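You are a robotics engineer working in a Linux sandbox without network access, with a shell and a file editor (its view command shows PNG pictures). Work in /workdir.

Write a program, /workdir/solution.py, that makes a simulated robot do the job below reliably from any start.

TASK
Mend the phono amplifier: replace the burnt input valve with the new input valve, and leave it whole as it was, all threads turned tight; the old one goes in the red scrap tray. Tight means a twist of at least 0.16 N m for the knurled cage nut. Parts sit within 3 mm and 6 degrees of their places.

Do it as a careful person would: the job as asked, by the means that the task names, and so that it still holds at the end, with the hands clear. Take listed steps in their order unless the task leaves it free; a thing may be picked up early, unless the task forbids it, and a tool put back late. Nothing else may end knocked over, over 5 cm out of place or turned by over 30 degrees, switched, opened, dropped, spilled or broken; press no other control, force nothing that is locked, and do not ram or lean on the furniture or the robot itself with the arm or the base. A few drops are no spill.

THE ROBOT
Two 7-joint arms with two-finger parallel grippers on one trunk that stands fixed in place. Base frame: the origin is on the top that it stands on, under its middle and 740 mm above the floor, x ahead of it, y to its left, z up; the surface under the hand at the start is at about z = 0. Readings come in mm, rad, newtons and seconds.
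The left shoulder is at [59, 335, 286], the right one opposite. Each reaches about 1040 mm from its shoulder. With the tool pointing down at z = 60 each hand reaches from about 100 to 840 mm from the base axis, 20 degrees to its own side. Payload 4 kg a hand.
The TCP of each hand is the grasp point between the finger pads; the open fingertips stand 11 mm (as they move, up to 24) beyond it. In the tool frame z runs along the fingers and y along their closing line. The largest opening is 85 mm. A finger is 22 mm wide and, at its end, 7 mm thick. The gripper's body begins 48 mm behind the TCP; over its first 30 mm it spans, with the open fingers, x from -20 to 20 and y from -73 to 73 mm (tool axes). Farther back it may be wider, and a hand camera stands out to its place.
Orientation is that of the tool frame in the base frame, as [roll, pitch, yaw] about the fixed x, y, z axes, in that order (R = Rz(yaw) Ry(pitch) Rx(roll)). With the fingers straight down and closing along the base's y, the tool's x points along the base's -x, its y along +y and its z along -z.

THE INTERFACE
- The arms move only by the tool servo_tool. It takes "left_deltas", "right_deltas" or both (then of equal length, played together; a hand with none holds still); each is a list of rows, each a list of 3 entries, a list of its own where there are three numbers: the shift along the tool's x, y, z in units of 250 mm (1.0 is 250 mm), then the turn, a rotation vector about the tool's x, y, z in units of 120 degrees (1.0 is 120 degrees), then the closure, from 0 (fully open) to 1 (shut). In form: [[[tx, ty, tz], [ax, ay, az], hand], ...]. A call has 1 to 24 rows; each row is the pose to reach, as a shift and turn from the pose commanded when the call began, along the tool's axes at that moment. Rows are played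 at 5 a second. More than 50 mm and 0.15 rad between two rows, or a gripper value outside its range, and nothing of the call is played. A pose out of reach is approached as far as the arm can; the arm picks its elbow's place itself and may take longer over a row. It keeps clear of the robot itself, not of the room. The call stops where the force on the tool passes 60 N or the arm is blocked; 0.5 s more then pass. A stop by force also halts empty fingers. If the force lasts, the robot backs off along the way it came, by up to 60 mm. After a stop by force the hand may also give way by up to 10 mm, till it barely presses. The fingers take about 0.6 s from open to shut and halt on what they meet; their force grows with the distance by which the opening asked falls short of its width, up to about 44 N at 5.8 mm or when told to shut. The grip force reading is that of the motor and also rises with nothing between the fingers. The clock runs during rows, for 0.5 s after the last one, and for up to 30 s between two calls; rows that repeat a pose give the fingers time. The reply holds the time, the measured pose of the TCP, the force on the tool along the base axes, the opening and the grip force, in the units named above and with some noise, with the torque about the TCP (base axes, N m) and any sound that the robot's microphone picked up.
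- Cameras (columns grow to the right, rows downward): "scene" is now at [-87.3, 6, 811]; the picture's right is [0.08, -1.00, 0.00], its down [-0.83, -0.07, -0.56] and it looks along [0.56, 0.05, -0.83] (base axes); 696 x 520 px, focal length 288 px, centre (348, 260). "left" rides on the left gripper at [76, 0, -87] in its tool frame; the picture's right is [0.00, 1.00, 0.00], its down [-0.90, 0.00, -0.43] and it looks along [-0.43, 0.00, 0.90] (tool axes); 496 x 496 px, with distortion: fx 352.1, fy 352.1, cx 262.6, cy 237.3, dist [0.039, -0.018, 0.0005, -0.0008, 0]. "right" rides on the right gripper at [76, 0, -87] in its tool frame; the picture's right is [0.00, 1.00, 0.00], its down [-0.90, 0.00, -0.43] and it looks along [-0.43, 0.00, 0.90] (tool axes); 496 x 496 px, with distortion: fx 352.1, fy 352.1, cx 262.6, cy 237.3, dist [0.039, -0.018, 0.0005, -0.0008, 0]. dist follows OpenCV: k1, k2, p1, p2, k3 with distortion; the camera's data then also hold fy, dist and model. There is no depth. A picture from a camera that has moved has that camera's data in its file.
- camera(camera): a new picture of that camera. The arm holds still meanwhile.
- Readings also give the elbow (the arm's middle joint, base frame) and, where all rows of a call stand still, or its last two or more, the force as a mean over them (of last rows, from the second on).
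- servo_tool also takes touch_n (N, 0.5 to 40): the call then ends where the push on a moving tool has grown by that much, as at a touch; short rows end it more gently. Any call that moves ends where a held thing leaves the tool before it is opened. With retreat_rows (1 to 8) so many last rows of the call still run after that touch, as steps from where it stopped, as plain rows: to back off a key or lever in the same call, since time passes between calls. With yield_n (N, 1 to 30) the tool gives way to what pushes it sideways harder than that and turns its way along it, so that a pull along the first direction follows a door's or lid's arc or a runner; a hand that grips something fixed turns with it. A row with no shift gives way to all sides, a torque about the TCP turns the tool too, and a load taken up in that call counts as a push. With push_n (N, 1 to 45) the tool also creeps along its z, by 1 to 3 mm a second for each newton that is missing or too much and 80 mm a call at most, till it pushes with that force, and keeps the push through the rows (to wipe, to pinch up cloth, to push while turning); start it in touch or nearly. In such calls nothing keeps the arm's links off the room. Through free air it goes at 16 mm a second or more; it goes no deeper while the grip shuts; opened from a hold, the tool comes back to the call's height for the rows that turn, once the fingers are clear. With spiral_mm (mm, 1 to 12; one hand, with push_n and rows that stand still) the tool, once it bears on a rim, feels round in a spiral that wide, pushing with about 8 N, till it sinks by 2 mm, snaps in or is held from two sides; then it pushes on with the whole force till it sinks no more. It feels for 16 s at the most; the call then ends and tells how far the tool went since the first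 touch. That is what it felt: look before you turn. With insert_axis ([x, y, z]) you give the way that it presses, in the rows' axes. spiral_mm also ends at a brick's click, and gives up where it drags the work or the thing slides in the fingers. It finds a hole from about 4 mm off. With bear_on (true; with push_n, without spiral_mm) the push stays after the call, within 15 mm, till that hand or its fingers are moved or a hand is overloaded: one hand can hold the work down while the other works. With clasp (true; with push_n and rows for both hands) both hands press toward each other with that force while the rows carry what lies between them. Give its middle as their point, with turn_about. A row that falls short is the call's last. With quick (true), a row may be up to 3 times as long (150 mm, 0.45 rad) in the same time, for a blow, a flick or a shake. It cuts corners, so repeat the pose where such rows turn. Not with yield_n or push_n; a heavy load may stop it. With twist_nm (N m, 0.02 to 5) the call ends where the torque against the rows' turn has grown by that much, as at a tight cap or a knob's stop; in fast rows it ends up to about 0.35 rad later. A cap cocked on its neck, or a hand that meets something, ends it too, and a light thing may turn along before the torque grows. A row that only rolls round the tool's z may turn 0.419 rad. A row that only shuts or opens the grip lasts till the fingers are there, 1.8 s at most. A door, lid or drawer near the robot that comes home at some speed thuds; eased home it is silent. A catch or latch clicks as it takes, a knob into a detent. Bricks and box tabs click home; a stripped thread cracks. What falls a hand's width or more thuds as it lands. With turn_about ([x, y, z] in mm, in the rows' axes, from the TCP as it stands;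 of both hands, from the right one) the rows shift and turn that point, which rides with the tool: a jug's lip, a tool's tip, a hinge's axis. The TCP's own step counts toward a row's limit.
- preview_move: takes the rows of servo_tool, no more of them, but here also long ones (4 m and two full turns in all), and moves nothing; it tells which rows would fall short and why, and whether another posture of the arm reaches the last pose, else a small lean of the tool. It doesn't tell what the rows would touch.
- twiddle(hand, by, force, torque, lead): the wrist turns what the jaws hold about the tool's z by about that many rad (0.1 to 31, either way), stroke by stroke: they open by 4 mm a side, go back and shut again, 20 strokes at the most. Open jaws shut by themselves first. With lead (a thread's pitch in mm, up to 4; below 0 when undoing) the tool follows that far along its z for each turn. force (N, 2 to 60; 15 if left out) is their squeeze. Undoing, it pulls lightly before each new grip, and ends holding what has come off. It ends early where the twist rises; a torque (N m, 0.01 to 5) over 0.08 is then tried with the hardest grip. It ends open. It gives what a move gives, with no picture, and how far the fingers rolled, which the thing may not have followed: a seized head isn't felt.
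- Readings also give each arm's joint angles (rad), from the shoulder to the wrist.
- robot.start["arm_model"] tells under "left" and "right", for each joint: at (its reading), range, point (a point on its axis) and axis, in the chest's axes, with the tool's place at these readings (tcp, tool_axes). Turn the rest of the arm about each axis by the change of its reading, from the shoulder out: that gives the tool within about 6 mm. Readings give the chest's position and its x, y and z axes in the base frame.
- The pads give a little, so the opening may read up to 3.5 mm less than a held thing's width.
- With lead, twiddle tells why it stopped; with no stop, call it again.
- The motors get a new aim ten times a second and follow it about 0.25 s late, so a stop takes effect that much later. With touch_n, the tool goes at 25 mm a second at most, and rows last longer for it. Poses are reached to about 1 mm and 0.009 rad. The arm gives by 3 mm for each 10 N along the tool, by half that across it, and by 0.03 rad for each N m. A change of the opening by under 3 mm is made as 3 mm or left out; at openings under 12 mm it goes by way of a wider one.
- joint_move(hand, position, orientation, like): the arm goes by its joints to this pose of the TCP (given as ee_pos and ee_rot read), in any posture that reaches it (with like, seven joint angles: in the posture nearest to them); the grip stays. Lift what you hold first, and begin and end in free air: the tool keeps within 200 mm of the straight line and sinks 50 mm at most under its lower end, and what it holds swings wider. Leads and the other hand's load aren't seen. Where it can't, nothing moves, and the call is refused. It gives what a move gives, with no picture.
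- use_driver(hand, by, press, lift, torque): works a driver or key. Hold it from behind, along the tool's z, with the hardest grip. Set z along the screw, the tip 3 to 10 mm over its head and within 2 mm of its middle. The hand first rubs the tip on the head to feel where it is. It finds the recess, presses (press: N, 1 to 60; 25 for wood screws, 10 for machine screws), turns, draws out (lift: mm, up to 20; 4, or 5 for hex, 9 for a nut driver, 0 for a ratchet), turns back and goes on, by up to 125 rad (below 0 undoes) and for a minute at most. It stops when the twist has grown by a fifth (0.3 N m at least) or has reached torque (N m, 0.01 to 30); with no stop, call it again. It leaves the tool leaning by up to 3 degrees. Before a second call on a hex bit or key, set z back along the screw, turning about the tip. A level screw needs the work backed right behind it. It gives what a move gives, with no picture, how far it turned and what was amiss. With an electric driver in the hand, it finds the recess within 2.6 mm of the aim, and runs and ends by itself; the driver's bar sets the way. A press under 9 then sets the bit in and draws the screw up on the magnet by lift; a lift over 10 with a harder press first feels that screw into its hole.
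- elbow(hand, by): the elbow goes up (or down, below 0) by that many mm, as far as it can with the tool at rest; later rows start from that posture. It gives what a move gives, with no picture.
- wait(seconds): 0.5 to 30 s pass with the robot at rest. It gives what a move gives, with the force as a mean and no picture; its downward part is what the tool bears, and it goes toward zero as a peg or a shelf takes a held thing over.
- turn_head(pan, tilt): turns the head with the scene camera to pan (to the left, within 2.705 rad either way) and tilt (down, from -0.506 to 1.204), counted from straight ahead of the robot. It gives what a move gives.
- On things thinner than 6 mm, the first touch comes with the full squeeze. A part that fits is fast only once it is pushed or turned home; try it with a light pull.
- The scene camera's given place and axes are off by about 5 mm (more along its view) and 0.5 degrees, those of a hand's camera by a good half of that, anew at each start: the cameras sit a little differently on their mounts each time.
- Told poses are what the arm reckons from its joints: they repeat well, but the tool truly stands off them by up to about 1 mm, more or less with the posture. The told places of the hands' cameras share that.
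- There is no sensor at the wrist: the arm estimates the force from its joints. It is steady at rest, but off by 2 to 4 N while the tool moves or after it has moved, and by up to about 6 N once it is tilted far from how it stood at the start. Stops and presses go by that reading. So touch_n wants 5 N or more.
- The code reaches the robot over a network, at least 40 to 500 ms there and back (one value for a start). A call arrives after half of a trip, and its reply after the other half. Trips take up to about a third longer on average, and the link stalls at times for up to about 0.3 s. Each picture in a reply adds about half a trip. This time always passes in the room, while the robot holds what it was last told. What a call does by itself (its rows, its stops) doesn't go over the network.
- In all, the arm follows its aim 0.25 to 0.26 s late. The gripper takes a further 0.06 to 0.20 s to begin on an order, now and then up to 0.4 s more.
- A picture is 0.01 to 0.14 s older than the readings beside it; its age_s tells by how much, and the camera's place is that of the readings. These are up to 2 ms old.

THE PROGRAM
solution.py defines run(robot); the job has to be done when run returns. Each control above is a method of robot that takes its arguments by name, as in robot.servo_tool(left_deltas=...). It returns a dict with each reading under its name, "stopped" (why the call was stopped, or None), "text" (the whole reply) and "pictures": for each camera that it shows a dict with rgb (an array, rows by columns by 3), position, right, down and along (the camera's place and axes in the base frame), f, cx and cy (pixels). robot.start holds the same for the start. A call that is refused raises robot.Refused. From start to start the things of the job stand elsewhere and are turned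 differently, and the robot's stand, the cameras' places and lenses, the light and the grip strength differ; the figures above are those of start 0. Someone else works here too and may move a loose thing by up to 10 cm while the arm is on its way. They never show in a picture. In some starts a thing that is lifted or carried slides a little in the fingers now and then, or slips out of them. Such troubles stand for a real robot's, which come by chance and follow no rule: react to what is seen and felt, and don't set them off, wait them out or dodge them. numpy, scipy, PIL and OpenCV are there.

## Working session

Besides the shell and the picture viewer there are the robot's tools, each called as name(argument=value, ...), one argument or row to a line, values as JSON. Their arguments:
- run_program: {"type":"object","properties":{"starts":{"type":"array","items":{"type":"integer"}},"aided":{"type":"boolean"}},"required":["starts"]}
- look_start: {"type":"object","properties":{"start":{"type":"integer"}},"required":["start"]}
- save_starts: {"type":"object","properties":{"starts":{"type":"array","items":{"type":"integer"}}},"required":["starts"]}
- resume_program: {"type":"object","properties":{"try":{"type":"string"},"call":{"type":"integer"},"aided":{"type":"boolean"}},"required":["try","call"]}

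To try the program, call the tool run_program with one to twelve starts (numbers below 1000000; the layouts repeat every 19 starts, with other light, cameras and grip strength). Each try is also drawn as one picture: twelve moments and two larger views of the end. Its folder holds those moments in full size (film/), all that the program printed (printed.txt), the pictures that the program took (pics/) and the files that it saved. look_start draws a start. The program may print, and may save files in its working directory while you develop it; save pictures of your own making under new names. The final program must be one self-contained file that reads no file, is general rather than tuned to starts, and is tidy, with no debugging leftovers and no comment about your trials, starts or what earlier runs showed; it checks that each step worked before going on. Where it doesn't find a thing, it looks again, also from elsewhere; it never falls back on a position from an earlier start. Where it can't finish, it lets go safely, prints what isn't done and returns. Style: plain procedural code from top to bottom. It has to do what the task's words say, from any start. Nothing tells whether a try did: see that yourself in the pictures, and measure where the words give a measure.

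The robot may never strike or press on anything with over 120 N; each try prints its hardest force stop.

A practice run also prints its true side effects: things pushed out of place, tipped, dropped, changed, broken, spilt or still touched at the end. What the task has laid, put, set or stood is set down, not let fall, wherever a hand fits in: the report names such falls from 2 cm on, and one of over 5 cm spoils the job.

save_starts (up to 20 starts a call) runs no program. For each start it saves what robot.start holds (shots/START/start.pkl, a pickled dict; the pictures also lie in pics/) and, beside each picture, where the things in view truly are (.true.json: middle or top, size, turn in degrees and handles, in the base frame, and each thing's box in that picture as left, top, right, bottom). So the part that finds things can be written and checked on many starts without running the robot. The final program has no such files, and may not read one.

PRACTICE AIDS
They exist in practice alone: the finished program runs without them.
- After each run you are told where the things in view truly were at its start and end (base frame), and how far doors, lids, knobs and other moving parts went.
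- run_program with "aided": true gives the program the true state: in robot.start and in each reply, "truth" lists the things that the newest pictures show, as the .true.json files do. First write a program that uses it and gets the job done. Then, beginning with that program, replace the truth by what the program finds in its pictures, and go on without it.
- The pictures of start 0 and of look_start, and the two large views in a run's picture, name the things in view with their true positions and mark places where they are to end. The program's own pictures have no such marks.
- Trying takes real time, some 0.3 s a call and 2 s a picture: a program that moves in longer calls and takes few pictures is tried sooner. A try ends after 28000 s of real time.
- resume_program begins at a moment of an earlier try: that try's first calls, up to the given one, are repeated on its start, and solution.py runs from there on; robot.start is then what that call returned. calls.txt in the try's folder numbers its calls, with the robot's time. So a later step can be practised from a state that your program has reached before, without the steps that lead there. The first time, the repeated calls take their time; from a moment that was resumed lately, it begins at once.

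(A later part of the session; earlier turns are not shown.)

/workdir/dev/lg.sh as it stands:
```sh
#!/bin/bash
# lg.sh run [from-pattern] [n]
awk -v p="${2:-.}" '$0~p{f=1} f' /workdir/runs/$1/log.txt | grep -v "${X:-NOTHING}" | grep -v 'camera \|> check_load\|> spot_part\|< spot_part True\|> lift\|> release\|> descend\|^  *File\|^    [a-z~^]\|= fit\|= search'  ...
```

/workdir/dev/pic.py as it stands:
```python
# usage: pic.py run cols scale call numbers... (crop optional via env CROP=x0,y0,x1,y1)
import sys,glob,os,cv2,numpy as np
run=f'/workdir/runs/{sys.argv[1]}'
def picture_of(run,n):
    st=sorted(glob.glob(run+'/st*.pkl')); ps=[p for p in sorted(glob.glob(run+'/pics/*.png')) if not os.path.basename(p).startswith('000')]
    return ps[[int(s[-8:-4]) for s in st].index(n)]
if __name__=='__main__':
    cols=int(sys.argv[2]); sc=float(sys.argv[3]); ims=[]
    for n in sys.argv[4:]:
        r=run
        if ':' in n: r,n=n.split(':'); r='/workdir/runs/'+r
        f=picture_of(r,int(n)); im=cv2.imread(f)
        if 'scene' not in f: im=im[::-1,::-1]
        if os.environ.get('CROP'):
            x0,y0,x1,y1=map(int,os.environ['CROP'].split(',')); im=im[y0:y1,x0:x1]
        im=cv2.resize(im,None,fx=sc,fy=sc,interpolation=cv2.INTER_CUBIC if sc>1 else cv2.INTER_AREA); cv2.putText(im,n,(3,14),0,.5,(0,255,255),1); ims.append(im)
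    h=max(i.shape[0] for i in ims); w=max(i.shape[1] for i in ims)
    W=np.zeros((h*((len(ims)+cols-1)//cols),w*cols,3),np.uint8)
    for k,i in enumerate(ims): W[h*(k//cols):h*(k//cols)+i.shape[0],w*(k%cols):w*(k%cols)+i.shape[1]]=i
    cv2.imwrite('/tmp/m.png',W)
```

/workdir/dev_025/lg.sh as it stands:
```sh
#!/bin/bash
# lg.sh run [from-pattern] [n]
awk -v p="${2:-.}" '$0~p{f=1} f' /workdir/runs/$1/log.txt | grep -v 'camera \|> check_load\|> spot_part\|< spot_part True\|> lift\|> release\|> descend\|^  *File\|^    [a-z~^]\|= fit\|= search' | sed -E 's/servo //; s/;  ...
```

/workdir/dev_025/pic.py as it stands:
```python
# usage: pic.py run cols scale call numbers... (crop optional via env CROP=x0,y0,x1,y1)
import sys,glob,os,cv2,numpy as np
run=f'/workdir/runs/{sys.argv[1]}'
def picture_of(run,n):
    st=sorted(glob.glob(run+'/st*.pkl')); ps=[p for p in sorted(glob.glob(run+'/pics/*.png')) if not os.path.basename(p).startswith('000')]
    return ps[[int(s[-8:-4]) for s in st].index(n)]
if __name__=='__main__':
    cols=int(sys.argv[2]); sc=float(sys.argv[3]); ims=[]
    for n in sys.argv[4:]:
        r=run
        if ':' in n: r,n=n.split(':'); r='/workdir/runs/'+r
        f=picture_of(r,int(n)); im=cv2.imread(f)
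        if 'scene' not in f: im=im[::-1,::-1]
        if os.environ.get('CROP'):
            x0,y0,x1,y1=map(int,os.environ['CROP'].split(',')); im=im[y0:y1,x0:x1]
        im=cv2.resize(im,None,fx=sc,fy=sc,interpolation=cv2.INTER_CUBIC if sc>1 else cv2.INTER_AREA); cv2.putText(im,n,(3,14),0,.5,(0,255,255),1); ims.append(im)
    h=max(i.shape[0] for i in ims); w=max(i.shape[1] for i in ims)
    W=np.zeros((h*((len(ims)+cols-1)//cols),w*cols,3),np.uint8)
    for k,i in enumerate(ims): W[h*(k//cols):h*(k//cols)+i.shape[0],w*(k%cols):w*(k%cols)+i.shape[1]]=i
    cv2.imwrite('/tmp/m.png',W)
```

run_program(
  starts=[65,33,34,35,38,39,40,42,43,50,51,55],
  aided=true,
)

```text
start 65: the program ran to its end; ended at 2214 s after 988 calls; force stops 0; side effects: none; picture: runs/029_start65/film.png
truly, at the start (base frame, mm): phono amplifier chassis middle [294.0, -135.0, 74.0], turned 69.0 degrees; valve cage middle [315.0, -143.0, 93.0], turned 69.0 degrees; output valve middle [315.0, -143.0, 87.0], turned 69.0 degrees; output valve middle [333.0, -96.0, 87.0], turned 69.0 degrees; new input valve middle [656.0, 142.0, 21.0], turned 137.0 degrees; valve shield middle [297.0, -189.0, 85.0], turned 69.0 degrees; knurled cage nut middle [283.0, -225.0, 134.0], turned 69.0 degrees; knurled cage nut middle [346.0, -61.0, 134.0], turned 69.0 degrees; red scrap tray top [602.0, 186.0, 15.0], turned 46.0 degrees; scrap tray middle [602.0, 186.0, 25.0], turned 46.0 degrees; beige work board middle [433.0, -12.0, 10.0], turned 46.0 degrees; phono amplifier leaflet middle [236.0, 219.0, 133.0], turned 48.0 degrees
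truly, at the end (base frame, mm): phono amplifier chassis middle [294.0, -135.0, 74.0], turned 69.0 degrees; valve retainer bar middle [315.0, -142.0, 119.0], turned 69.0 degrees; valve cage middle [315.0, -143.0, 93.0], turned 69.0 degrees; output valve middle [314.0, -143.0, 87.0], turned 69.0 degrees; output valve middle [332.0, -96.0, 87.0], turned 69.0 degrees; new input valve middle [297.0, -189.0, 81.0], turned 134.0 degrees; valve shield middle [296.0, -189.0, 85.0], turned 70.0 degrees; knurled cage nut middle [286.0, -228.0, 139.0], turned 75.0 degrees; knurled cage nut middle [346.0, -60.0, 134.0], turned 9.0 degrees; burnt input valve middle [621.0, 193.0, 25.0], turned -28.0 degrees; red scrap tray top [599.0, 188.0, 15.0], turned 46.0 degrees; postal scale middle [113.0, 792.0, 139.0], turned 135.0 degrees; cd mailer middle [14.0, 580.0, 138.0], turned 135.0 degrees
Trying again: the bar has left the fingers
Trying again: the shield has left the fingers
Trying again: the first nut has left the fingers
Trying again: the first nut isn't to be seen
Trying again: the first nut isn't to be seen
Trying again: the first nut isn't to be seen
Trying again: the first nut isn't to be seen
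Trying again: the first nut isn't to be seen
Trying again: the first nut isn't to be seen
Trying again: the first nut isn't to be seen
Not done: fit the first nut

start 33: the program ran to its end; ended at 970 s after 489 calls; force stops 0; side effects: none; picture: runs/029_start33/film.png
truly, at the start (base frame, mm): phono amplifier chassis middle [343.0, -121.0, 74.0], turned 8.0 degrees; valve retainer bar middle [346.0, -143.0, 119.0], turned 8.0 degrees; valve cage middle [346.0, -143.0, 93.0], turned 8.0 degrees; output valve middle [346.0, -143.0, 87.0], turned 8.0 degrees; output valve middle [396.0, -136.0, 87.0], turned 8.0 degrees; new input valve middle [604.0, -96.0, 10.0], turned 128.0 degrees; valve shield middle [297.0, -150.0, 85.0], turned 8.0 degrees; knurled cage nut middle [259.0, -155.0, 134.0], turned 8.0 degrees; knurled cage nut middle [433.0, -131.0, 134.0], turned 8.0 degrees; burnt input valve middle [297.0, -150.0, 81.0], turned 8.0 degrees; red scrap tray top [601.0, 177.0, 15.0], turned 45.0 degrees; scrap tray middle [601.0, 177.0, 25.0], turned 45.0 degrees; beige work board middle [427.0, -17.0, 10.0], turned 45.0 degrees; phono amplifier leaflet middle [293.0, 271.0, 133.0], turned 39.0 degrees
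truly, at the end (base frame, mm): phono amplifier chassis middle [343.0, -121.0, 74.0], turned 8.0 degrees; valve retainer bar middle [346.0, -143.0, 119.0], turned 8.0 degrees; valve cage middle [351.0, -143.0, 106.0], turned 7.0 degrees; output valve middle [346.0, -143.0, 87.0], turned 8.0 degrees; output valve middle [395.0, -136.0, 87.0], turned 8.0 degrees; new input valve middle [423.0, 137.0, 37.0], turned 7.0 degrees; valve shield middle [296.0, -150.0, 85.0], turned 8.0 degrees; knurled cage nut middle [295.0, -309.0, 17.0], turned -83.0 degrees; knurled cage nut middle [573.0, -50.0, 17.0], turned -56.0 degrees; burnt input valve middle [296.0, -150.0, 81.0], turned 8.0 degrees; red scrap tray top [601.0, 177.0, 15.0], turned 45.0 degrees; postal scale middle [113.0, 792.0, 139.0], turned 135.0 degrees; cd mailer middle [14.0, 580.0, 138.0], turned 135.0 degrees
Trying again: the cage has left the fingers
Trying again: the cage has moved
Trying again: the cage has moved
Trying again: the cage has moved
Trying again: the cage has moved
Trying again: the cage has moved
Trying again: the cage has moved
Trying again: the cage has moved
Not done: put aside the cage, put aside the bar, put aside the shield, clear away the first nut, clear away the second nut, scrap the burnt valve, fit the new valve, fit the shield, fit the bar, fit the cage, fit the second nut, fit the first nut

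start 34: the program ran to its end; ended at 1747 s after 946 calls; force stops 0; side effects: none; picture: runs/029_start34/film.png
truly, at the start (base frame, mm): phono amplifier chassis middle [395.0, -80.0, 74.0], turned 12.0 degrees; valve retainer bar middle [400.0, -102.0, 119.0], turned 12.0 degrees; valve cage middle [400.0, -102.0, 93.0], turned 12.0 degrees; output valve middle [399.0, -102.0, 87.0], turned 12.0 degrees; output valve middle [448.0, -91.0, 87.0], turned 12.0 degrees; new input valve middle [657.0, -44.0, 10.0], turned 159.0 degrees; valve shield middle [350.0, -112.0, 85.0], turned 12.0 degrees; knurled cage nut middle [313.0, -119.0, 134.0], turned 12.0 degrees; knurled cage nut middle [485.0, -84.0, 134.0], turned 12.0 degrees; red scrap tray top [594.0, 179.0, 15.0], turned 46.0 degrees; phono amplifier leaflet middle [285.0, 278.0, 133.0], turned 41.0 degrees; beige work board middle [425.0, -20.0, 10.0], turned 46.0 degrees
truly, at the end (base frame, mm): phono amplifier chassis middle [395.0, -80.0, 74.0], turned 12.0 degrees; valve retainer bar middle [400.0, -102.0, 119.0], turned 12.0 degrees; valve cage middle [405.0, 118.0, 38.0], turned 24.0 degrees; output valve middle [399.0, -102.0, 87.0], turned 12.0 degrees; output valve middle [448.0, -92.0, 87.0], turned 12.0 degrees; new input valve middle [436.0, -200.0, 37.0], turned 90.0 degrees; valve shield middle [350.0, -112.0, 85.0], turned 12.0 degrees; knurled cage nut middle [317.0, -224.0, 17.0], turned 15.0 degrees; knurled cage nut middle [482.0, 202.0, 17.0], turned -112.0 degrees; red scrap tray top [594.0, 179.0, 15.0], turned 46.0 degrees; postal scale middle [113.0, 792.0, 139.0], turned 135.0 degrees; cd mailer middle [14.0, 580.0, 138.0], turned 135.0 degrees
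Trying again: the new valve has left the fingers
Trying again: the first nut has left the fingers
Trying again: the cage has left the fingers
Trying again: the cage isn't to be seen
Trying again: the cage isn't to be seen
Trying again: the cage isn't to be seen
Trying again: the cage isn't to be seen
Trying again: the cage isn't to be seen
Trying again: the cage isn't to be seen
Trying again: the cage isn't to be seen
Not done: put aside the cage, put aside the bar, put aside the shield, clear away the first nut, clear away the second nut, scrap the burnt valve, fit the new valve, fit the shield, fit the bar, fit the cage, fit the second nut, fit the first nut

start 35: the program ran to its end; ended at 509 s after 285 calls; force stops 0; side effects: none; picture: runs/029_start35/film.png
truly, at the start (base frame, mm): phono amplifier chassis middle [455.0, -86.0, 74.0], turned 39.0 degrees; valve retainer bar middle [469.0, -103.0, 119.0], turned 39.0 degrees; valve cage middle [469.0, -103.0, 93.0], turned 39.0 degrees; output valve middle [469.0, -103.0, 87.0], turned 39.0 degrees; output valve middle [508.0, -71.0, 87.0], turned 39.0 degrees; new input valve middle [686.0, 17.0, 21.0], turned -149.0 degrees; valve shield middle [430.0, -134.0, 85.0], turned 39.0 degrees; knurled cage nut middle [400.0, -158.0, 134.0], turned 39.0 degrees; knurled cage nut middle [537.0, -47.0, 134.0], turned 39.0 degrees; burnt input valve middle [430.0, -134.0, 81.0], turned 39.0 degrees; red scrap tray top [607.0, 176.0, 15.0], turned 46.0 degrees; phono amplifier leaflet middle [268.0, 248.0, 133.0], turned 53.0 degrees; scrap tray middle [607.0, 176.0, 25.0], turned 46.0 degrees; beige work board middle [438.0, -21.0, 10.0], turned 46.0 degrees; synth lead plug middle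 [678.0, 349.0, 7.0], turned 45.0 degrees
truly, at the end (base frame, mm): phono amplifier chassis middle [455.0, -86.0, 74.0], turned 39.0 degrees; valve cage middle [469.0, -103.0, 93.0], turned 39.0 degrees; output valve middle [469.0, -103.0, 87.0], turned 39.0 degrees; new input valve middle [663.0, 35.0, 21.0], turned -139.0 degrees; valve shield middle [430.0, -134.0, 85.0], turned 39.0 degrees; knurled cage nut middle [400.0, -158.0, 134.0], turned 39.0 degrees; knurled cage nut middle [537.0, -47.0, 134.0], turned 39.0 degrees; red scrap tray top [607.0, 176.0, 15.0], turned 46.0 degrees; postal scale middle [113.0, 792.0, 139.0], turned 135.0 degrees; cd mailer middle [14.0, 580.0, 138.0], turned 135.0 degrees
Trying again: the fingers didn't get round the new valve
Trying again: the fingers didn't get round the new valve
Trying again: the fingers didn't get round the new valve
Trying again: the fingers didn't get round the new valve
Trying again: the fingers didn't get round the new valve
Trying again: the fingers didn't get round the new valve
Trying again: the fingers didn't get round the new valve
Trying again: the fingers didn't get round the new valve
Not done: stand up the new valve, undo the first nut, undo the second nut, put aside the cage, put aside the bar, put aside the shield, clear away the first nut, clear away the second nut, scrap the burnt valve, fit the new valve, fit the shield, fit the bar, fit the cage, fit the second nut, fit the first nut

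start 38: the program ran to its end; ended at 1198 s after 607 calls; force stops 0; side effects: none; picture: runs/029_start38/film.png
truly, at the start (base frame, mm): phono amplifier chassis middle [448.0, -60.0, 74.0], turned 63.0 degrees; valve retainer bar middle [468.0, -70.0, 119.0], turned 63.0 degrees; valve cage middle [468.0, -70.0, 93.0], turned 63.0 degrees; output valve middle [468.0, -70.0, 87.0], turned 63.0 degrees; output valve middle [491.0, -26.0, 87.0], turned 63.0 degrees; new input valve middle [574.0, 61.0, 21.0], turned 63.0 degrees; valve shield middle [445.0, -115.0, 85.0], turned 63.0 degrees; knurled cage nut middle [427.0, -148.0, 134.0], turned 63.0 degrees; knurled cage nut middle [508.0, 8.0, 134.0], turned 63.0 degrees; burnt input valve middle [445.0, -115.0, 81.0], turned 63.0 degrees; red scrap tray top [606.0, 166.0, 15.0], turned 44.0 degrees; phono amplifier leaflet middle [296.0, 240.0, 133.0], turned 44.0 degrees; beige work board middle [429.0, -25.0, 10.0], turned 44.0 degrees
truly, at the end (base frame, mm): phono amplifier chassis middle [447.0, -60.0, 74.0], turned 62.0 degrees; valve cage middle [467.0, -70.0, 93.0], turned 62.0 degrees; output valve middle [467.0, -70.0, 87.0], turned 62.0 degrees; output valve middle [490.0, -26.0, 87.0], turned 62.0 degrees; new input valve middle [444.0, -114.0, 81.0], turned -85.0 degrees; valve shield middle [444.0, -115.0, 85.0], turned 62.0 degrees; knurled cage nut middle [391.0, -71.0, 59.0], turned 81.0 degrees; knurled cage nut middle [508.0, 7.0, 134.0], turned 0.0 degrees; burnt input valve middle [612.0, 171.0, 25.0], turned 134.0 degrees; red scrap tray top [606.0, 166.0, 15.0], turned 44.0 degrees; postal scale middle [113.0, 792.0, 139.0], turned 135.0 degrees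; cd mailer middle [14.0, 580.0, 138.0], turned 135.0 degrees
Trying again: the bar has left the fingers
Trying again: the cage has left the fingers
Trying again: the first nut has left the fingers
Trying again: no hand can get at the first nut
Trying again: no hand can get at the first nut
Trying again: no hand can get at the first nut
Trying again: no hand can get at the first nut
Trying again: no hand can get at the first nut
Trying again: no hand can get at the first nut
Trying again: no hand can get at the first nut
Not done: fit the first nut

start 39: the program ran to its end; ended at 2520 s after 1218 calls; force stops 0; side effects: none; picture: runs/029_start39/film.png
truly, at the start (base frame, mm): phono amplifier chassis middle [460.0, -13.0, 74.0], turned 52.0 degrees; valve retainer bar middle [478.0, -27.0, 119.0], turned 52.0 degrees; valve cage middle [478.0, -27.0, 93.0], turned 52.0 degrees; output valve middle [477.0, -27.0, 87.0], turned 52.0 degrees; output valve middle [508.0, 12.0, 87.0], turned 52.0 degrees; new input valve middle [305.0, -73.0, 21.0], turned -163.0 degrees; valve shield middle [447.0, -66.0, 85.0], turned 52.0 degrees; knurled cage nut middle [423.0, -96.0, 134.0], turned 52.0 degrees; knurled cage nut middle [532.0, 42.0, 134.0], turned 52.0 degrees; burnt input valve middle [447.0, -66.0, 81.0], turned 52.0 degrees; red scrap tray top [599.0, 173.0, 15.0], turned 44.0 degrees; phono amplifier leaflet middle [273.0, 266.0, 133.0], turned 51.0 degrees; scrap tray middle [599.0, 173.0, 25.0], turned 44.0 degrees; synth lead plug middle [678.0, 349.0, 7.0], turned 45.0 degrees; synth lead plug middle [673.0, 408.0, 7.0], turned 45.0 degrees; synth lead middle [581.0, 469.0, 3.0]
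truly, at the end (base frame, mm): phono amplifier chassis middle [459.0, -14.0, 74.0], turned 51.0 degrees; valve retainer bar middle [288.0, -166.0, 17.0], turned 59.0 degrees; valve cage middle [210.0, -85.0, 46.0], turned 44.0 degrees; output valve middle [476.0, -28.0, 87.0], turned 51.0 degrees; output valve middle [507.0, 11.0, 87.0], turned 51.0 degrees; new input valve middle [445.0, -66.0, 81.0], turned -139.0 degrees; valve shield middle [204.0, 160.0, -684.0], turned -133.0 degrees; knurled cage nut middle [317.0, 36.0, 17.0], turned -106.0 degrees; knurled cage nut middle [406.0, 143.0, 17.0], turned -86.0 degrees; burnt input valve middle [597.0, 172.0, 25.0], turned 135.0 degrees; red scrap tray top [599.0, 173.0, 15.0], turned 44.0 degrees; postal scale middle [113.0, 792.0, 139.0], turned 135.0 degrees; cd mailer middle [14.0, 580.0, 138.0], turned 135.0 degrees
truly, parts that move: postal scale on button slides from 0 (shut) to 3 (open) mm: -0 at the start, -0 to -0 on the way, -0 at the end; postal scale tare button slides from 0 (shut) to 3 (open) mm: -0 at the start, -0 to -0 on the way, -0 at the end
Trying again: the new valve has left the fingers
Trying again: the fingers didn't get round the new valve
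Trying again: the shield has left the fingers
Trying again: the shield isn't to be seen
Trying again: the shield isn't to be seen
Trying again: the shield isn't to be seen
Trying again: the shield isn't to be seen
Trying again: the shield isn't to be seen
Trying again: the shield isn't to be seen
Trying again: the shield isn't to be seen
Not done: fit the shield, fit the bar, fit the cage, fit the second nut, fit the first nut

start 40: the program ran to its end; ended at 432 s after 267 calls; force stops 0; side effects: none; picture: runs/029_start40/film.png
truly, at the start (base frame, mm): phono amplifier chassis middle [301.0, -133.0, 74.0], turned 8.0 degrees; valve retainer bar middle [304.0, -155.0, 119.0], turned 8.0 degrees; valve cage middle [304.0, -155.0, 93.0], turned 8.0 degrees; output valve middle [354.0, -148.0, 87.0], turned 8.0 degrees; new input valve middle [501.0, -75.0, 21.0], turned 173.0 degrees; knurled cage nut middle [217.0, -168.0, 134.0], turned 8.0 degrees; knurled cage nut middle [391.0, -142.0, 134.0], turned 8.0 degrees; red scrap tray top [611.0, 173.0, 15.0], turned 46.0 degrees; beige work board middle [440.0, -23.0, 10.0], turned 46.0 degrees; scrap tray middle [611.0, 173.0, 25.0], turned 46.0 degrees
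truly, at the end (base frame, mm): phono amplifier chassis middle [301.0, -133.0, 74.0], turned 8.0 degrees; valve retainer bar middle [304.0, -155.0, 119.0], turned 8.0 degrees; valve cage middle [304.0, -155.0, 93.0], turned 8.0 degrees; output valve middle [354.0, -148.0, 87.0], turned 8.0 degrees; new input valve middle [541.0, 62.0, 21.0], turned -44.0 degrees; knurled cage nut middle [217.0, -168.0, 134.0], turned 8.0 degrees; knurled cage nut middle [391.0, -142.0, 134.0], turned 8.0 degrees; red scrap tray top [611.0, 173.0, 15.0], turned 46.0 degrees; postal scale middle [113.0, 792.0, 139.0], turned 135.0 degrees; cd mailer middle [14.0, 580.0, 138.0], turned 135.0 degrees; postal scale on button middle [146.0, 882.0, 153.0], slid to -0.0 (shut 0.0, open 3.0)
truly, parts that move: postal scale on button slides from 0 (shut) to 3 (open) mm: -0 at the start, -0 to -0 on the way, -0 at the end
Trying again: the new valve didn't come down on its place
Trying again: there is no room for the new valve
Trying again: the new valve didn't come down on its place
Trying again: the new valve didn't come down on its place
Trying again: the new valve didn't come down on its place
Trying again: the new valve didn't come down on its place
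Trying again: there is no room for the new valve
Trying again: the new valve didn't come down on its place
the new valve didn't come down on its place
there is no room for the new valve
Not done: stand up the new valve, undo the first nut, undo the second nut, put aside the cage, put aside the bar, put aside the shield, clear away the first nut, clear away the second nut, scrap the burnt valve, fit the new valve, fit the shield, fit the bar, fit the cage, fit the second nut, fit the first nut

start 42: the program ran to its end; ended at 1620 s after 931 calls; force stops 0; side effects: ph old was dropped, not set down; picture: runs/029_start42/film.png
truly, at the start (base frame, mm): phono amplifier chassis middle [458.0, -110.0, 74.0], turned 165.0 degrees; valve retainer bar middle [464.0, -89.0, 119.0], turned 165.0 degrees; valve cage middle [464.0, -89.0, 93.0], turned 165.0 degrees; output valve middle [464.0, -89.0, 87.0], turned 165.0 degrees; output valve middle [416.0, -77.0, 87.0], turned 165.0 degrees; new input valve middle [544.0, 15.0, 21.0], turned 42.0 degrees; valve shield middle [512.0, -102.0, 85.0], turned 165.0 degrees; knurled cage nut middle [549.0, -111.0, 134.0], turned 165.0 degrees; knurled cage nut middle [379.0, -67.0, 134.0], turned 165.0 degrees; red scrap tray top [220.0, 158.0, 15.0], turned 134.0 degrees; beige work board middle [413.0, -17.0, 10.0], turned 134.0 degrees; phono amplifier leaflet middle [186.0, -207.0, 133.0], turned 131.0 degrees; scrap tray middle [220.0, 158.0, 25.0], turned 134.0 degrees; band t-shirt middle [537.0, -534.0, 39.0], its own corners (two of the hem, then the upper outer ends) [[511.0, -597.0, 1.0], [513.0, -528.0, 1.0], [618.0, -475.0, 1.0], [580.0, -549.0, 1.0]], the middle of its top edge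 [564.0, -535.0, 73.0], 15% lying open
truly, at the end (base frame, mm): phono amplifier chassis middle [458.0, -111.0, 74.0], turned 165.0 degrees; valve retainer bar middle [627.0, -255.0, 17.0], turned -136.0 degrees; valve cage middle [439.0, 36.0, 46.0], turned 165.0 degrees; output valve middle [464.0, -90.0, 87.0], turned 165.0 degrees; output valve middle [416.0, -77.0, 87.0], turned 165.0 degrees; new input valve middle [413.0, 125.0, 37.0], turned -88.0 degrees; valve shield middle [564.0, -10.0, 43.0], turned 165.0 degrees; knurled cage nut middle [615.0, -182.0, 17.0], turned -33.0 degrees; knurled cage nut middle [309.0, 50.0, 17.0], turned 57.0 degrees; burnt input valve middle [513.0, -147.0, 63.0], turned 95.0 degrees; red scrap tray top [220.0, 158.0, 15.0], turned 134.0 degrees; band t-shirt middle [537.0, -534.0, 39.0], its own corners (two of the hem, then the upper outer ends) [[511.0, -597.0, 1.0], [513.0, -528.0, 1.0], [618.0, -475.0, 1.0], [580.0, -549.0, 1.0]], the middle of its top edge [564.0, -535.0, 73.0], 15% lying open
Trying again: the left hand didn't get where it was sent (None)
Trying again: the cage has left the fingers
Trying again: the burnt valve has left the fingers
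Trying again: the burnt valve isn't to be seen
Trying again: the burnt valve isn't to be seen
Trying again: the burnt valve isn't to be seen
Trying again: the burnt valve isn't to be seen
Trying again: the burnt valve isn't to be seen
Trying again: the burnt valve isn't to be seen
Trying again: the burnt valve isn't to be seen
Not done: scrap the burnt valve, fit the new valve, fit the shield, fit the bar, fit the cage, fit the second nut, fit the first nut

start 43: the program ran to its end; ended at 1400 s after 630 calls; force stops 0; side effects: none; picture: runs/029_start43/film.png
truly, at the start (base frame, mm): phono amplifier chassis middle [305.0, -158.0, 74.0], turned 37.0 degrees; valve retainer bar middle [318.0, -176.0, 119.0], turned 37.0 degrees; valve cage middle [318.0, -176.0, 93.0], turned 37.0 degrees; output valve middle [318.0, -176.0, 87.0], turned 37.0 degrees; output valve middle [358.0, -145.0, 87.0], turned 37.0 degrees; new input valve middle [428.0, 42.0, 21.0], turned 120.0 degrees; valve shield middle [278.0, -206.0, 85.0], turned 37.0 degrees; knurled cage nut middle [248.0, -229.0, 134.0], turned 37.0 degrees; knurled cage nut middle [388.0, -122.0, 134.0], turned 37.0 degrees; red scrap tray top [590.0, 164.0, 15.0], turned 44.0 degrees; scrap tray middle [590.0, 164.0, 25.0], turned 44.0 degrees; beige work board middle [414.0, -28.0, 10.0], turned 44.0 degrees; phono amplifier leaflet middle [236.0, 253.0, 133.0], turned 45.0 degrees
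truly, at the end (base frame, mm): phono amplifier chassis middle [305.0, -158.0, 74.0], turned 37.0 degrees; valve retainer bar middle [403.0, 97.0, 17.0], turned 44.0 degrees; valve cage middle [475.0, -15.0, 46.0], turned 140.0 degrees; output valve middle [318.0, -176.0, 87.0], turned 37.0 degrees; output valve middle [358.0, -145.0, 87.0], turned 37.0 degrees; valve shield middle [278.0, -206.0, 85.0], turned 37.0 degrees; knurled cage nut middle [211.0, -49.0, 17.0], turned -120.0 degrees; burnt input valve middle [587.0, 155.0, 25.0], turned 164.0 degrees; red scrap tray top [590.0, 164.0, 15.0], turned 44.0 degrees; postal scale middle [113.0, 792.0, 139.0], turned 135.0 degrees; cd mailer middle [14.0, 580.0, 138.0], turned 135.0 degrees
Trying again: the fingers didn't get round the new valve
Trying again: the new valve has moved
Trying again: the new valve has left the fingers
Trying again: the fingers didn't get round the bar
Trying again: the fingers didn't get round the bar
Trying again: the fingers didn't get round the bar
Trying again: the fingers didn't get round the bar
Trying again: the fingers didn't get round the bar
Trying again: the fingers didn't get round the bar
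Trying again: the fingers didn't get round the bar
Trying again: the fingers didn't get round the bar
Not done: fit the bar, fit the cage, fit the second nut, fit the first nut

start 50: the program ran to its end; ended at 2197 s after 1000 calls; force stops 0; side effects: none; picture: runs/029_start50/film.png
truly, at the start (base frame, mm): phono amplifier chassis middle [459.0, -60.0, 74.0], turned 168.0 degrees; valve retainer bar middle [464.0, -39.0, 119.0], turned 168.0 degrees; valve cage middle [464.0, -39.0, 93.0], turned 168.0 degrees; output valve middle [464.0, -39.0, 87.0], turned 168.0 degrees; output valve middle [415.0, -28.0, 87.0], turned 168.0 degrees; new input valve middle [431.0, 134.0, 21.0], turned 160.0 degrees; valve shield middle [512.0, -49.0, 85.0], turned 168.0 degrees; knurled cage nut middle [549.0, -58.0, 134.0], turned 168.0 degrees; knurled cage nut middle [378.0, -20.0, 134.0], turned 168.0 degrees; red scrap tray top [208.0, 166.0, 15.0], turned 133.0 degrees; phono amplifier leaflet middle [221.0, -249.0, 133.0], turned 135.0 degrees; beige work board middle [396.0, -14.0, 10.0], turned 133.0 degrees; scrap tray middle [208.0, 166.0, 25.0], turned 133.0 degrees
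truly, at the end (base frame, mm): phono amplifier chassis middle [459.0, -61.0, 74.0], turned 168.0 degrees; valve retainer bar middle [464.0, -39.0, 119.0], turned 168.0 degrees; valve cage middle [390.0, 135.0, 43.0], turned -170.0 degrees; output valve middle [463.0, -39.0, 87.0], turned 168.0 degrees; output valve middle [414.0, -28.0, 87.0], turned 168.0 degrees; new input valve middle [601.0, -154.0, 37.0], turned -180.0 degrees; valve shield middle [512.0, -50.0, 85.0], turned 168.0 degrees; knurled cage nut middle [610.0, -208.0, 17.0], turned 122.0 degrees; knurled cage nut middle [293.0, -27.0, 17.0], turned 164.0 degrees; red scrap tray top [208.0, 166.0, 15.0], turned 133.0 degrees; band t-shirt middle [537.0, -534.0, 39.0], its own corners (two of the hem, then the upper outer ends) [[511.0, -597.0, 1.0], [513.0, -528.0, 1.0], [618.0, -475.0, 1.0], [580.0, -549.0, 1.0]], the middle of its top edge [564.0, -535.0, 73.0], 15% lying open
Trying again: the first nut has left the fingers
Trying again: the cage has left the fingers
Trying again: the cage isn't to be seen
Trying again: the cage isn't to be seen
Trying again: the cage isn't to be seen
Trying again: the cage isn't to be seen
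Trying again: the cage isn't to be seen
Trying again: the cage isn't to be seen
Trying again: the cage isn't to be seen
Not done: put aside the cage, put aside the bar, put aside the shield, clear away the first nut, clear away the second nut, scrap the burnt valve, fit the new valve, fit the shield, fit the bar, fit the cage, fit the second nut, fit the first nut

start 51: the program ran to its end; ended at 1560 s after 807 calls; force stops 0; side effects: ph old broken; ph old was dropped, not set down; picture: runs/029_start51/film.png
truly, at the start (base frame, mm): phono amplifier chassis middle [381.0, -66.0, 74.0], turned 112.0 degrees; valve retainer bar middle [401.0, -58.0, 119.0], turned 112.0 degrees; valve cage middle [401.0, -58.0, 93.0], turned 112.0 degrees; output valve middle [401.0, -58.0, 87.0], turned 112.0 degrees; output valve middle [383.0, -11.0, 87.0], turned 112.0 degrees; new input valve middle [236.0, 103.0, 21.0], turned -4.0 degrees; valve shield middle [420.0, -104.0, 85.0], turned 112.0 degrees; knurled cage nut middle [434.0, -139.0, 134.0], turned 112.0 degrees; knurled cage nut middle [369.0, 24.0, 134.0], turned 112.0 degrees; burnt input valve middle [420.0, -104.0, 81.0], turned 112.0 degrees; red scrap tray top [166.0, 180.0, 15.0], turned 135.0 degrees; phono amplifier leaflet middle [183.0, -216.0, 133.0], turned 137.0 degrees; beige work board middle [361.0, 7.0, 10.0], turned 135.0 degrees; scrap tray middle [166.0, 180.0, 25.0], turned 135.0 degrees
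truly, at the end (base frame, mm): phono amplifier chassis middle [380.0, -66.0, 74.0], turned 112.0 degrees; valve retainer bar middle [465.0, 81.0, 17.0], turned 135.0 degrees; valve cage middle [256.0, 71.0, 46.0], turned -149.0 degrees; output valve middle [400.0, -57.0, 87.0], turned 112.0 degrees; output valve middle [381.0, -11.0, 87.0], turned 112.0 degrees; new input valve middle [364.0, 180.0, 37.0], turned -117.0 degrees; valve shield middle [518.0, -92.0, 43.0], turned 135.0 degrees; knurled cage nut middle [491.0, -5.0, 17.0], turned 65.0 degrees; knurled cage nut middle [244.0, -55.0, 17.0], turned 87.0 degrees; burnt input valve middle [-8059.0, -6010.0, -60720.0], turned 134.0 degrees; red scrap tray top [166.0, 180.0, 15.0], turned 135.0 degrees; band t-shirt middle [537.0, -534.0, 39.0], its own corners (two of the hem, then the upper outer ends) [[511.0, -597.0, 1.0], [513.0, -528.0, 1.0], [618.0, -475.0, 1.0], [580.0, -549.0, 1.0]], the middle of its top edge [564.0, -535.0, 73.0], 15% lying open
Trying again: the burnt valve has left the fingers
Trying again: the burnt valve isn't to be seen
Trying again: the burnt valve isn't to be seen
Trying again: the burnt valve isn't to be seen
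Trying again: the burnt valve isn't to be seen
Trying again: the burnt valve isn't to be seen
Trying again: the burnt valve isn't to be seen
Trying again: the burnt valve isn't to be seen
Not done: scrap the burnt valve, fit the new valve, fit the shield, fit the bar, fit the cage, fit the second nut, fit the first nut

start 55: the program ran to its end; ended at 1342 s after 582 calls; force stops 0; side effects: ph old was dropped, not set down; picture: runs/029_start55/film.png
truly, at the start (base frame, mm): phono amplifier chassis middle [461.0, -64.0, 74.0], turned 55.0 degrees; valve retainer bar middle [479.0, -76.0, 119.0], turned 55.0 degrees; valve cage middle [479.0, -76.0, 93.0], turned 55.0 degrees; output valve middle [479.0, -76.0, 87.0], turned 55.0 degrees; output valve middle [507.0, -35.0, 87.0], turned 55.0 degrees; new input valve middle [629.0, 89.0, 21.0], turned 89.0 degrees; valve shield middle [451.0, -117.0, 85.0], turned 55.0 degrees; knurled cage nut middle [429.0, -148.0, 134.0], turned 55.0 degrees; knurled cage nut middle [529.0, -4.0, 134.0], turned 55.0 degrees; red scrap tray top [596.0, 172.0, 15.0], turned 47.0 degrees; phono amplifier leaflet middle [229.0, 243.0, 133.0], turned 42.0 degrees; beige work board middle [429.0, -27.0, 10.0], turned 47.0 degrees
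truly, at the end (base frame, mm): phono amplifier chassis middle [461.0, -64.0, 74.0], turned 56.0 degrees; valve cage middle [479.0, -76.0, 93.0], turned 56.0 degrees; new input valve middle [451.0, -118.0, 81.0], turned 3.0 degrees; valve shield middle [451.0, -118.0, 85.0], turned 67.0 degrees; knurled cage nut middle [390.0, -129.0, 59.0], turned 115.0 degrees; knurled cage nut middle [529.0, -4.0, 134.0], turned 32.0 degrees; burnt input valve middle [608.0, 150.0, 25.0], turned 140.0 degrees; red scrap tray top [596.0, 172.0, 15.0], turned 47.0 degrees; postal scale middle [113.0, 792.0, 139.0], turned 135.0 degrees; cd mailer middle [14.0, 580.0, 138.0], turned 135.0 degrees
Trying again: the new valve has left the fingers
Trying again: the burnt valve has left the fingers
Trying again: the first nut has left the fingers
Trying again: no hand can get at the first nut
Trying again: no hand can get at the first nut
Trying again: no hand can get at the first nut
Trying again: no hand can get at the first nut
Trying again: no hand can get at the first nut
Trying again: no hand can get at the first nut
Trying again: no hand can get at the first nut
Not done: fit the first nut
```

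```bash
cd /workdir/dev; grep -H "@@" ../runs/029_*/log.txt | sed 's/.*029_start//; s/\/log.txt: *@@//; s/\.0//g; s/, /,/g' | cut -c1-190; W=220 X="joint l\|joint r" ./lg.sh 029_start35 "> stand_up" 60
```

```text
33 plan [('bar',2),('burnt valve',1),('cage',1)]
33 drop cage 1 f09 z175 t566 [([351,-142,106],[4,1],2,7)]
34 plan [('cage',1),('first nut',1),('new valve',1)]
34 drop new valve 1 f0.45 z34 t192 [([568,28,21],[190,92],90,152)]
34 drop first nut 1 f0.63 z170 t408 [([317,-224,17],[-104,-104],0,15),([485,-84,134],[89,-1],0,12)]
34 drop cage 1 f0.46 z175 t634 [([405,118,38],[51,214],90,24)]
35 plan [('first nut',2),('shield',1),('bar',2)]
38 plan [('bar',2),('cage',2),('first nut',2)]
38 drop bar 2 f0.12 z178 t725 [([474,141,17],[191,92],0,46)]
38 drop cage 2 f0.11 z169 t802 [([280,-110,46],[-121,147],0,72)]
38 drop first nut 2 f0.60 z167 t1018 [([391,-71,59],[-35,67],0,81),([508,7,134],[88,-1],0,0)]
39 plan [('shield',2),('new valve',2),('first nut',2)]
39 drop new valve 2 f0.58 z143 t256 [([364,-133,21],[-155,23],90,141)]
39 drop shield 2 f0.94 z183 t938 [([204,160,-684],[-25,330],90,-133)]
40 plan [('new valve',2),('cage',2),('shield',2)]
42 plan [('shield',2),('cage',1),('burnt valve',1)]
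42 drop cage 1 f0.83 z175 t562 [([438,14,46],[52,-93],0,165)]
42 drop burnt valve 1 f00 z172 t698 [([513,-147,63],[-61,44],90,95)]
43 plan [('bar',2),('new valve',1),('first nut',2)]
43 drop new valve 1 f0.46 z-6 t308 [([440,70,21],[247,121],92,49)]
50 plan [('cage',1),('shield',1),('first nut',1)]
50 drop first nut 1 f10 z170 t436 [([610,-208,17],[-180,134],0,122),([378,-20,134],[87,0],0,168)]
50 drop cage 1 f0.53 z174 t689 [([390,135,43],[108,-155],99,-170)]
51 plan [('bar',2),('burnt valve',1),('first nut',2)]
51 drop burnt valve 1 f0.32 z290 t634 [([-8059,-6010,-60720],[-2339,10077],7,134)]
55 plan [('burnt valve',1),('new valve',2),('first nut',2)]
55 drop new valve 2 f0.61 z164 t275 [([415,-96,79],[-52,42],0,-68)]
55 drop burnt valve 1 f10 z170 t734 [([607,150,25],[259,23],92,140)]
55 drop first nut 2 f10 z168 t1110 [([390,-129,59],[-94,44],180,115),([529,-4,134],[88,0],0,32)]
65 plan [('first nut',2),('shield',2),('bar',1)]
65 drop bar 1 f00 z167 t584 [([315,-142,119],[1,0],0,69)]
65 drop shield 2 f0.18 z163 t772 [([401,-151,43],[24,-83],0,51)]
65 drop first nut 2 f10 z169 t1098 [([286,-228,139],[-89,-4],50,75),([346,-60,134],[89,1],0,9)]
> stand_up new valve
 = choose_grip new valve None  
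 = choose_grip new valve (left,[18.1,0,-21.5][180,-72.8,0]^)  
 > pick new valve (left,[18.1,0,-21.5][180,-72.8,0]^)
  > grasp new valve left [18.1,0,-21.5][180,-72.8,0]^
   #92 t202 l 1  [676.5,35.3,91.7][116.3,17.3,0.3] F [-0.5,2.6,-1.1] Tz -0.02 w 36.8 g 0.0 q [-0.1,-0.1,0.8] el36 
    = match_lying new valve [674.9,39.8,21.3][-63.5,-90,0]  
   #94 t206 l 4 {'touch_n': 9} [683.9,21,38.7][116.7,17.4,-0.1] F [1.3,1.5,0] Tz -0.14 w 36.8 g 0.2 q [-0.1,-0.1,0.8] el31 
    = match_lying new valve [645.4,54.6,21.3][-45,-90,0]  
   !! Trouble the fingers didn't get round the new valve
> recover new valve
 #96 t209 l 1  [684.1,20.6,39.4][116.7,17.4,-0.1] F [1.5,1.4,0.2] Tz -0.16 w 36.8 g 0.1 q [-0.1,-0.1,0.8] el31 
 #97 t211 l 6  [683.7,20.9,78.9][116.7,17.4,-0.1] F [-0.6,1.7,0.6] Tz -0.09 w 36.8 g 0.1 q [-0.1,-0.1,0.8] el34 
 > survey
  #100 t217 l 1  [634,150.7,305.3][162.4,5.7,0] F [-0.7,1.1,0.7] Tz -0.13 w 84.8 g 0.1 q [0,0,0] el53 
  #104 t222 l 1  [537.8,8.5,303.8][145.8,0,0.2] F [-0.4,1.6,0.7] Tz -0.09 w 84.8 g 0.0 q [0,0,0] el51 
  #108 t226 l 1  [414.5,-120.5,304.3][128.1,-0.1,0] F [-0.3,0.6,0.7] Tz -0.13 w 84.8 g 0.1 q [0,0,0] el52 
  #112 t231 l 1  [277,-223.2,305.9][111.2,5.8,0.3] F [-1.1,2.1,-1.4] Tz 0.04 w 84.8 g 0.1 q [0,0,0] el54 
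  = measure amp ([470,-102.3,-0.1][39,0,0],0.95)  
  = measure tray ([607.7,177,0.2][46.3,0,0],0.96)  
  = measure board ([438.5,-21,-1.9][46.2,0,0],0.74)  
  = measure board ([438.8,-20.8,-2.9][46.2,0,0],0.82)  
> stand_up new valve
 = choose_grip new valve None  
 = choose_grip new valve (left,[18.1,0,-21.5][180,-72.8,0]^)  
 > pick new valve (left,[18.1,0,-21.5][180,-72.8,0]^)
  > grasp new valve left [18.1,0,-21.5][180,-72.8,0]^
   #118 t243 l 6  [647.7,51.1,91.8][134.9,17.1,0] F [0.3,2.8,-0.1] Tz -0.19 w 30.4 g 0.1 q [-0.1,-0.1,0.4] el42 
    = match_lying new valve [645.2,54.1,21.3][-46.5,-90,0]  
   #120 t247 l 4 {'touch_n': 9} [658.5,40.8,45.2][133.6,17,0] F [-1.2,1.8,1.9] Tz -0.11 w 30.4 g 0.1 q [-0.1,-0.1,0.5] el37 ["stop 4 touch"]
   > ease_aside new valve left [660,38.5,39.3][133.5,17.2,0]^
   < ease_aside [660,38.5,39.3][133.5,17.2,0]^
    = match_lying new valve [645.6,54.3,21.3][-47,-90,0]  
   !! Trouble the fingers didn't get round the new valve
> recover new valve
 #122 t249 l 1  [658.3,40.8,45.2][133.6,17,0.1] F [-1.1,1.6,1.6] Tz -0.11 w 30.4 g 0.0 q [-0.1,-0.1,0.5] el37 
 #123 t251 l 6  [658.2,40.3,85.5][133.6,17,0] F [-1.1,1.5,-0.2] Tz -0.11 w 30.4 g 0.0 q [-0.1,-0.1,0.4] el40 
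 > survey
  #126 t257 l 1  [633.9,150.4,304.4][162.3,5.8,-0.2] F [-1.9,1.9,1.1] Tz -0.12 w 84.8 g 0.1 q [0,0,0] el53 
  #130 t262 l 1  [537.1,7.8,304.5][145.8,0,0.1] F [-1.6,0.3,0.5] Tz -0.09 w 84.8 g 0.1 q [0,0,0] el52 
  #134 t267 l 1  [415,-119.7,304.2][127.9,0,0.1] F [-0.5,0.8,-0.8] Tz -0.01 w 84.8 g 0.1 q [0,0,0] el52 
  #138 t272 l 1  [276.4,-222.9,305.2][111.3,5.7,0.1] F [0,0.4,-0.3] Tz 0.02 w 84.8 g 0.1 q [0,0,0] el54 
  = measure amp ([470,-102.4,-0.1][39,0,0],0.95)  
  = measure tray ([607.8,176.9,0.1][46.3,0,0],0.96)  
  = measure board ([438.7,-20.9,-1.9][46.2,0,0],0.75)  
  = measure board ([439,-20.7,-3][46.2,0,0],0.81)  
> stand_up new valve
 = choose_grip new valve None  
 = choose_grip new valve (left,[18.1,0,-21.5][180,-72.8,0]^)  
 > pick new valve (left,[18.1,0,-21.5][180,-72.8,0]^)
  > grasp new valve left [18.1,0,-21.5][180,-72.8,0]^
   #144 t283 l 6  [650.4,50.2,93.2][133,17.4,-0.3] F [-1.2,2,0.7] Tz -0.16 w 30.8 g 0.0 q [-0.1,-0.1,0.5] el42 
    = match_lying new valve [645.6,55,21.3][-47,-90,0]  
   #146 t287 l 4 {'touch_n': 9} [659.1,40.8,45][132.6,17,0] F [-1.7,0.1,0.4] Tz 0.02 w 30.8 g 0.0 q [-0.1,-0.1,0.5] el37 ["stop 4 touch"]
   > ease_aside new valve left [660.3,39.2,39.3][133,17.2,0]^
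   < ease_aside [660.3,39.2,39.3][133,17.2,0]^
    = match_lying new valve [645.3,54.3,21.3][-47,-90,0]  
   !! Trouble the fingers didn't get round the new valve
> recover new valve
 #148 t289 l 1  [658.9,40.9,45][132.6,17,0.1] F [-1.4,-0.1,0.2] Tz 0.01 w 30.8 g 0.1 q [-0.1,-0.1,0.5] el37 
```

```bash
cd /workdir/dev; python pic.py 029_start35 3 0.9 93 95 119 121 145 147; grep -n "touch'\|touch_n\|choose_grip" ../runs/029_start35/log.txt | sed 's/\.0//g; s/, /,/g' | cut -c1-150 | tail -22
```

```text
131:   #94 t206 servo l 4 {'touch_n': 9} [683.9,21,38.7][116.7,17.4,-0.1] F [1.3,1.5,0] Tz -0.14 w 36.8 g 0.2 q [-0.1,-0.1,0.8] el31 
166: = choose_grip new valve None  
167: = choose_grip new valve (left,[18.1,0,-21.5][180,-72.8,0]^)  
180:   #120 t247 servo l 4 {'touch_n': 9} [658.5,40.8,45.2][133.6,17,0] F [-1.2,1.8,1.9] Tz -0.11 w 30.4 g 0.1 q [-0.1,-0.1,0.5] el37 ["stopped in row
215: = choose_grip new valve None  
216: = choose_grip new valve (left,[18.1,0,-21.5][180,-72.8,0]^)  
229:   #146 t287 servo l 4 {'touch_n': 9} [659.1,40.8,45][132.6,17,-0] F [-1.7,0.1,0.4] Tz 02 w 30.8 g 0 q [-0.1,-0.1,0.5] el37 ["stopped in row 4 (le
264: = choose_grip new valve None  
265: = choose_grip new valve (left,[18.1,0,-21.5][180,-72.8,0]^)  
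278:   #172 t328 servo l 4 {'touch_n': 9} [659,40.2,45.1][132.8,17.3,0] F [-0.3,0.3,1.1] Tz -0.14 w 30 g 0.1 q [-0.1,-0.1,0.5] el37 ["stopped in row 4
313: = choose_grip new valve None  
314: = choose_grip new valve (left,[18.1,0,-21.5][180,-72.8,0]^)  
327:   #198 t369 servo l 4 {'touch_n': 9} [658.2,40.2,45.4][133.3,17.5,-0.1] F [-1.4,1,1.3] Tz -01 w 30.8 g 0.1 q [-0.1,-0.1,0.5] el37 ["stopped in ro
362: = choose_grip new valve None  
363: = choose_grip new valve (left,[18.1,0,-21.5][180,-72.8,0]^)  
376:   #224 t409 servo l 4 {'touch_n': 9} [658.6,40.7,45.2][133.1,16.9,-0] F [0.6,0.2,1.6] Tz 02 w 30.4 g 0.1 q [-0.1,-0.1,0.5] el37 ["stopped in row 
411: = choose_grip new valve None  
412: = choose_grip new valve (left,[18.1,0,-21.5][180,-72.8,0]^)  
425:   #250 t451 servo l 4 {'touch_n': 9} [659.2,40.9,45.3][133,17.1,-0] F [-1.4,0.8,1.8] Tz 05 w 30.8 g 0.1 q [-0.1,-0.1,0.5] el37 ["stopped in row 4
460: = choose_grip new valve None  
461: = choose_grip new valve (left,[18.1,0,-21.5][180,-72.8,0]^)  
474:   #276 t491 servo l 4 {'touch_n': 9} [658.4,40.8,45.4][132.2,17.3,-0] F [-1.6,2.5,2] Tz -0.12 w 30.4 g 0.1 q [-0.1,-0.1,0.5] el37 ["stopped in ro
```

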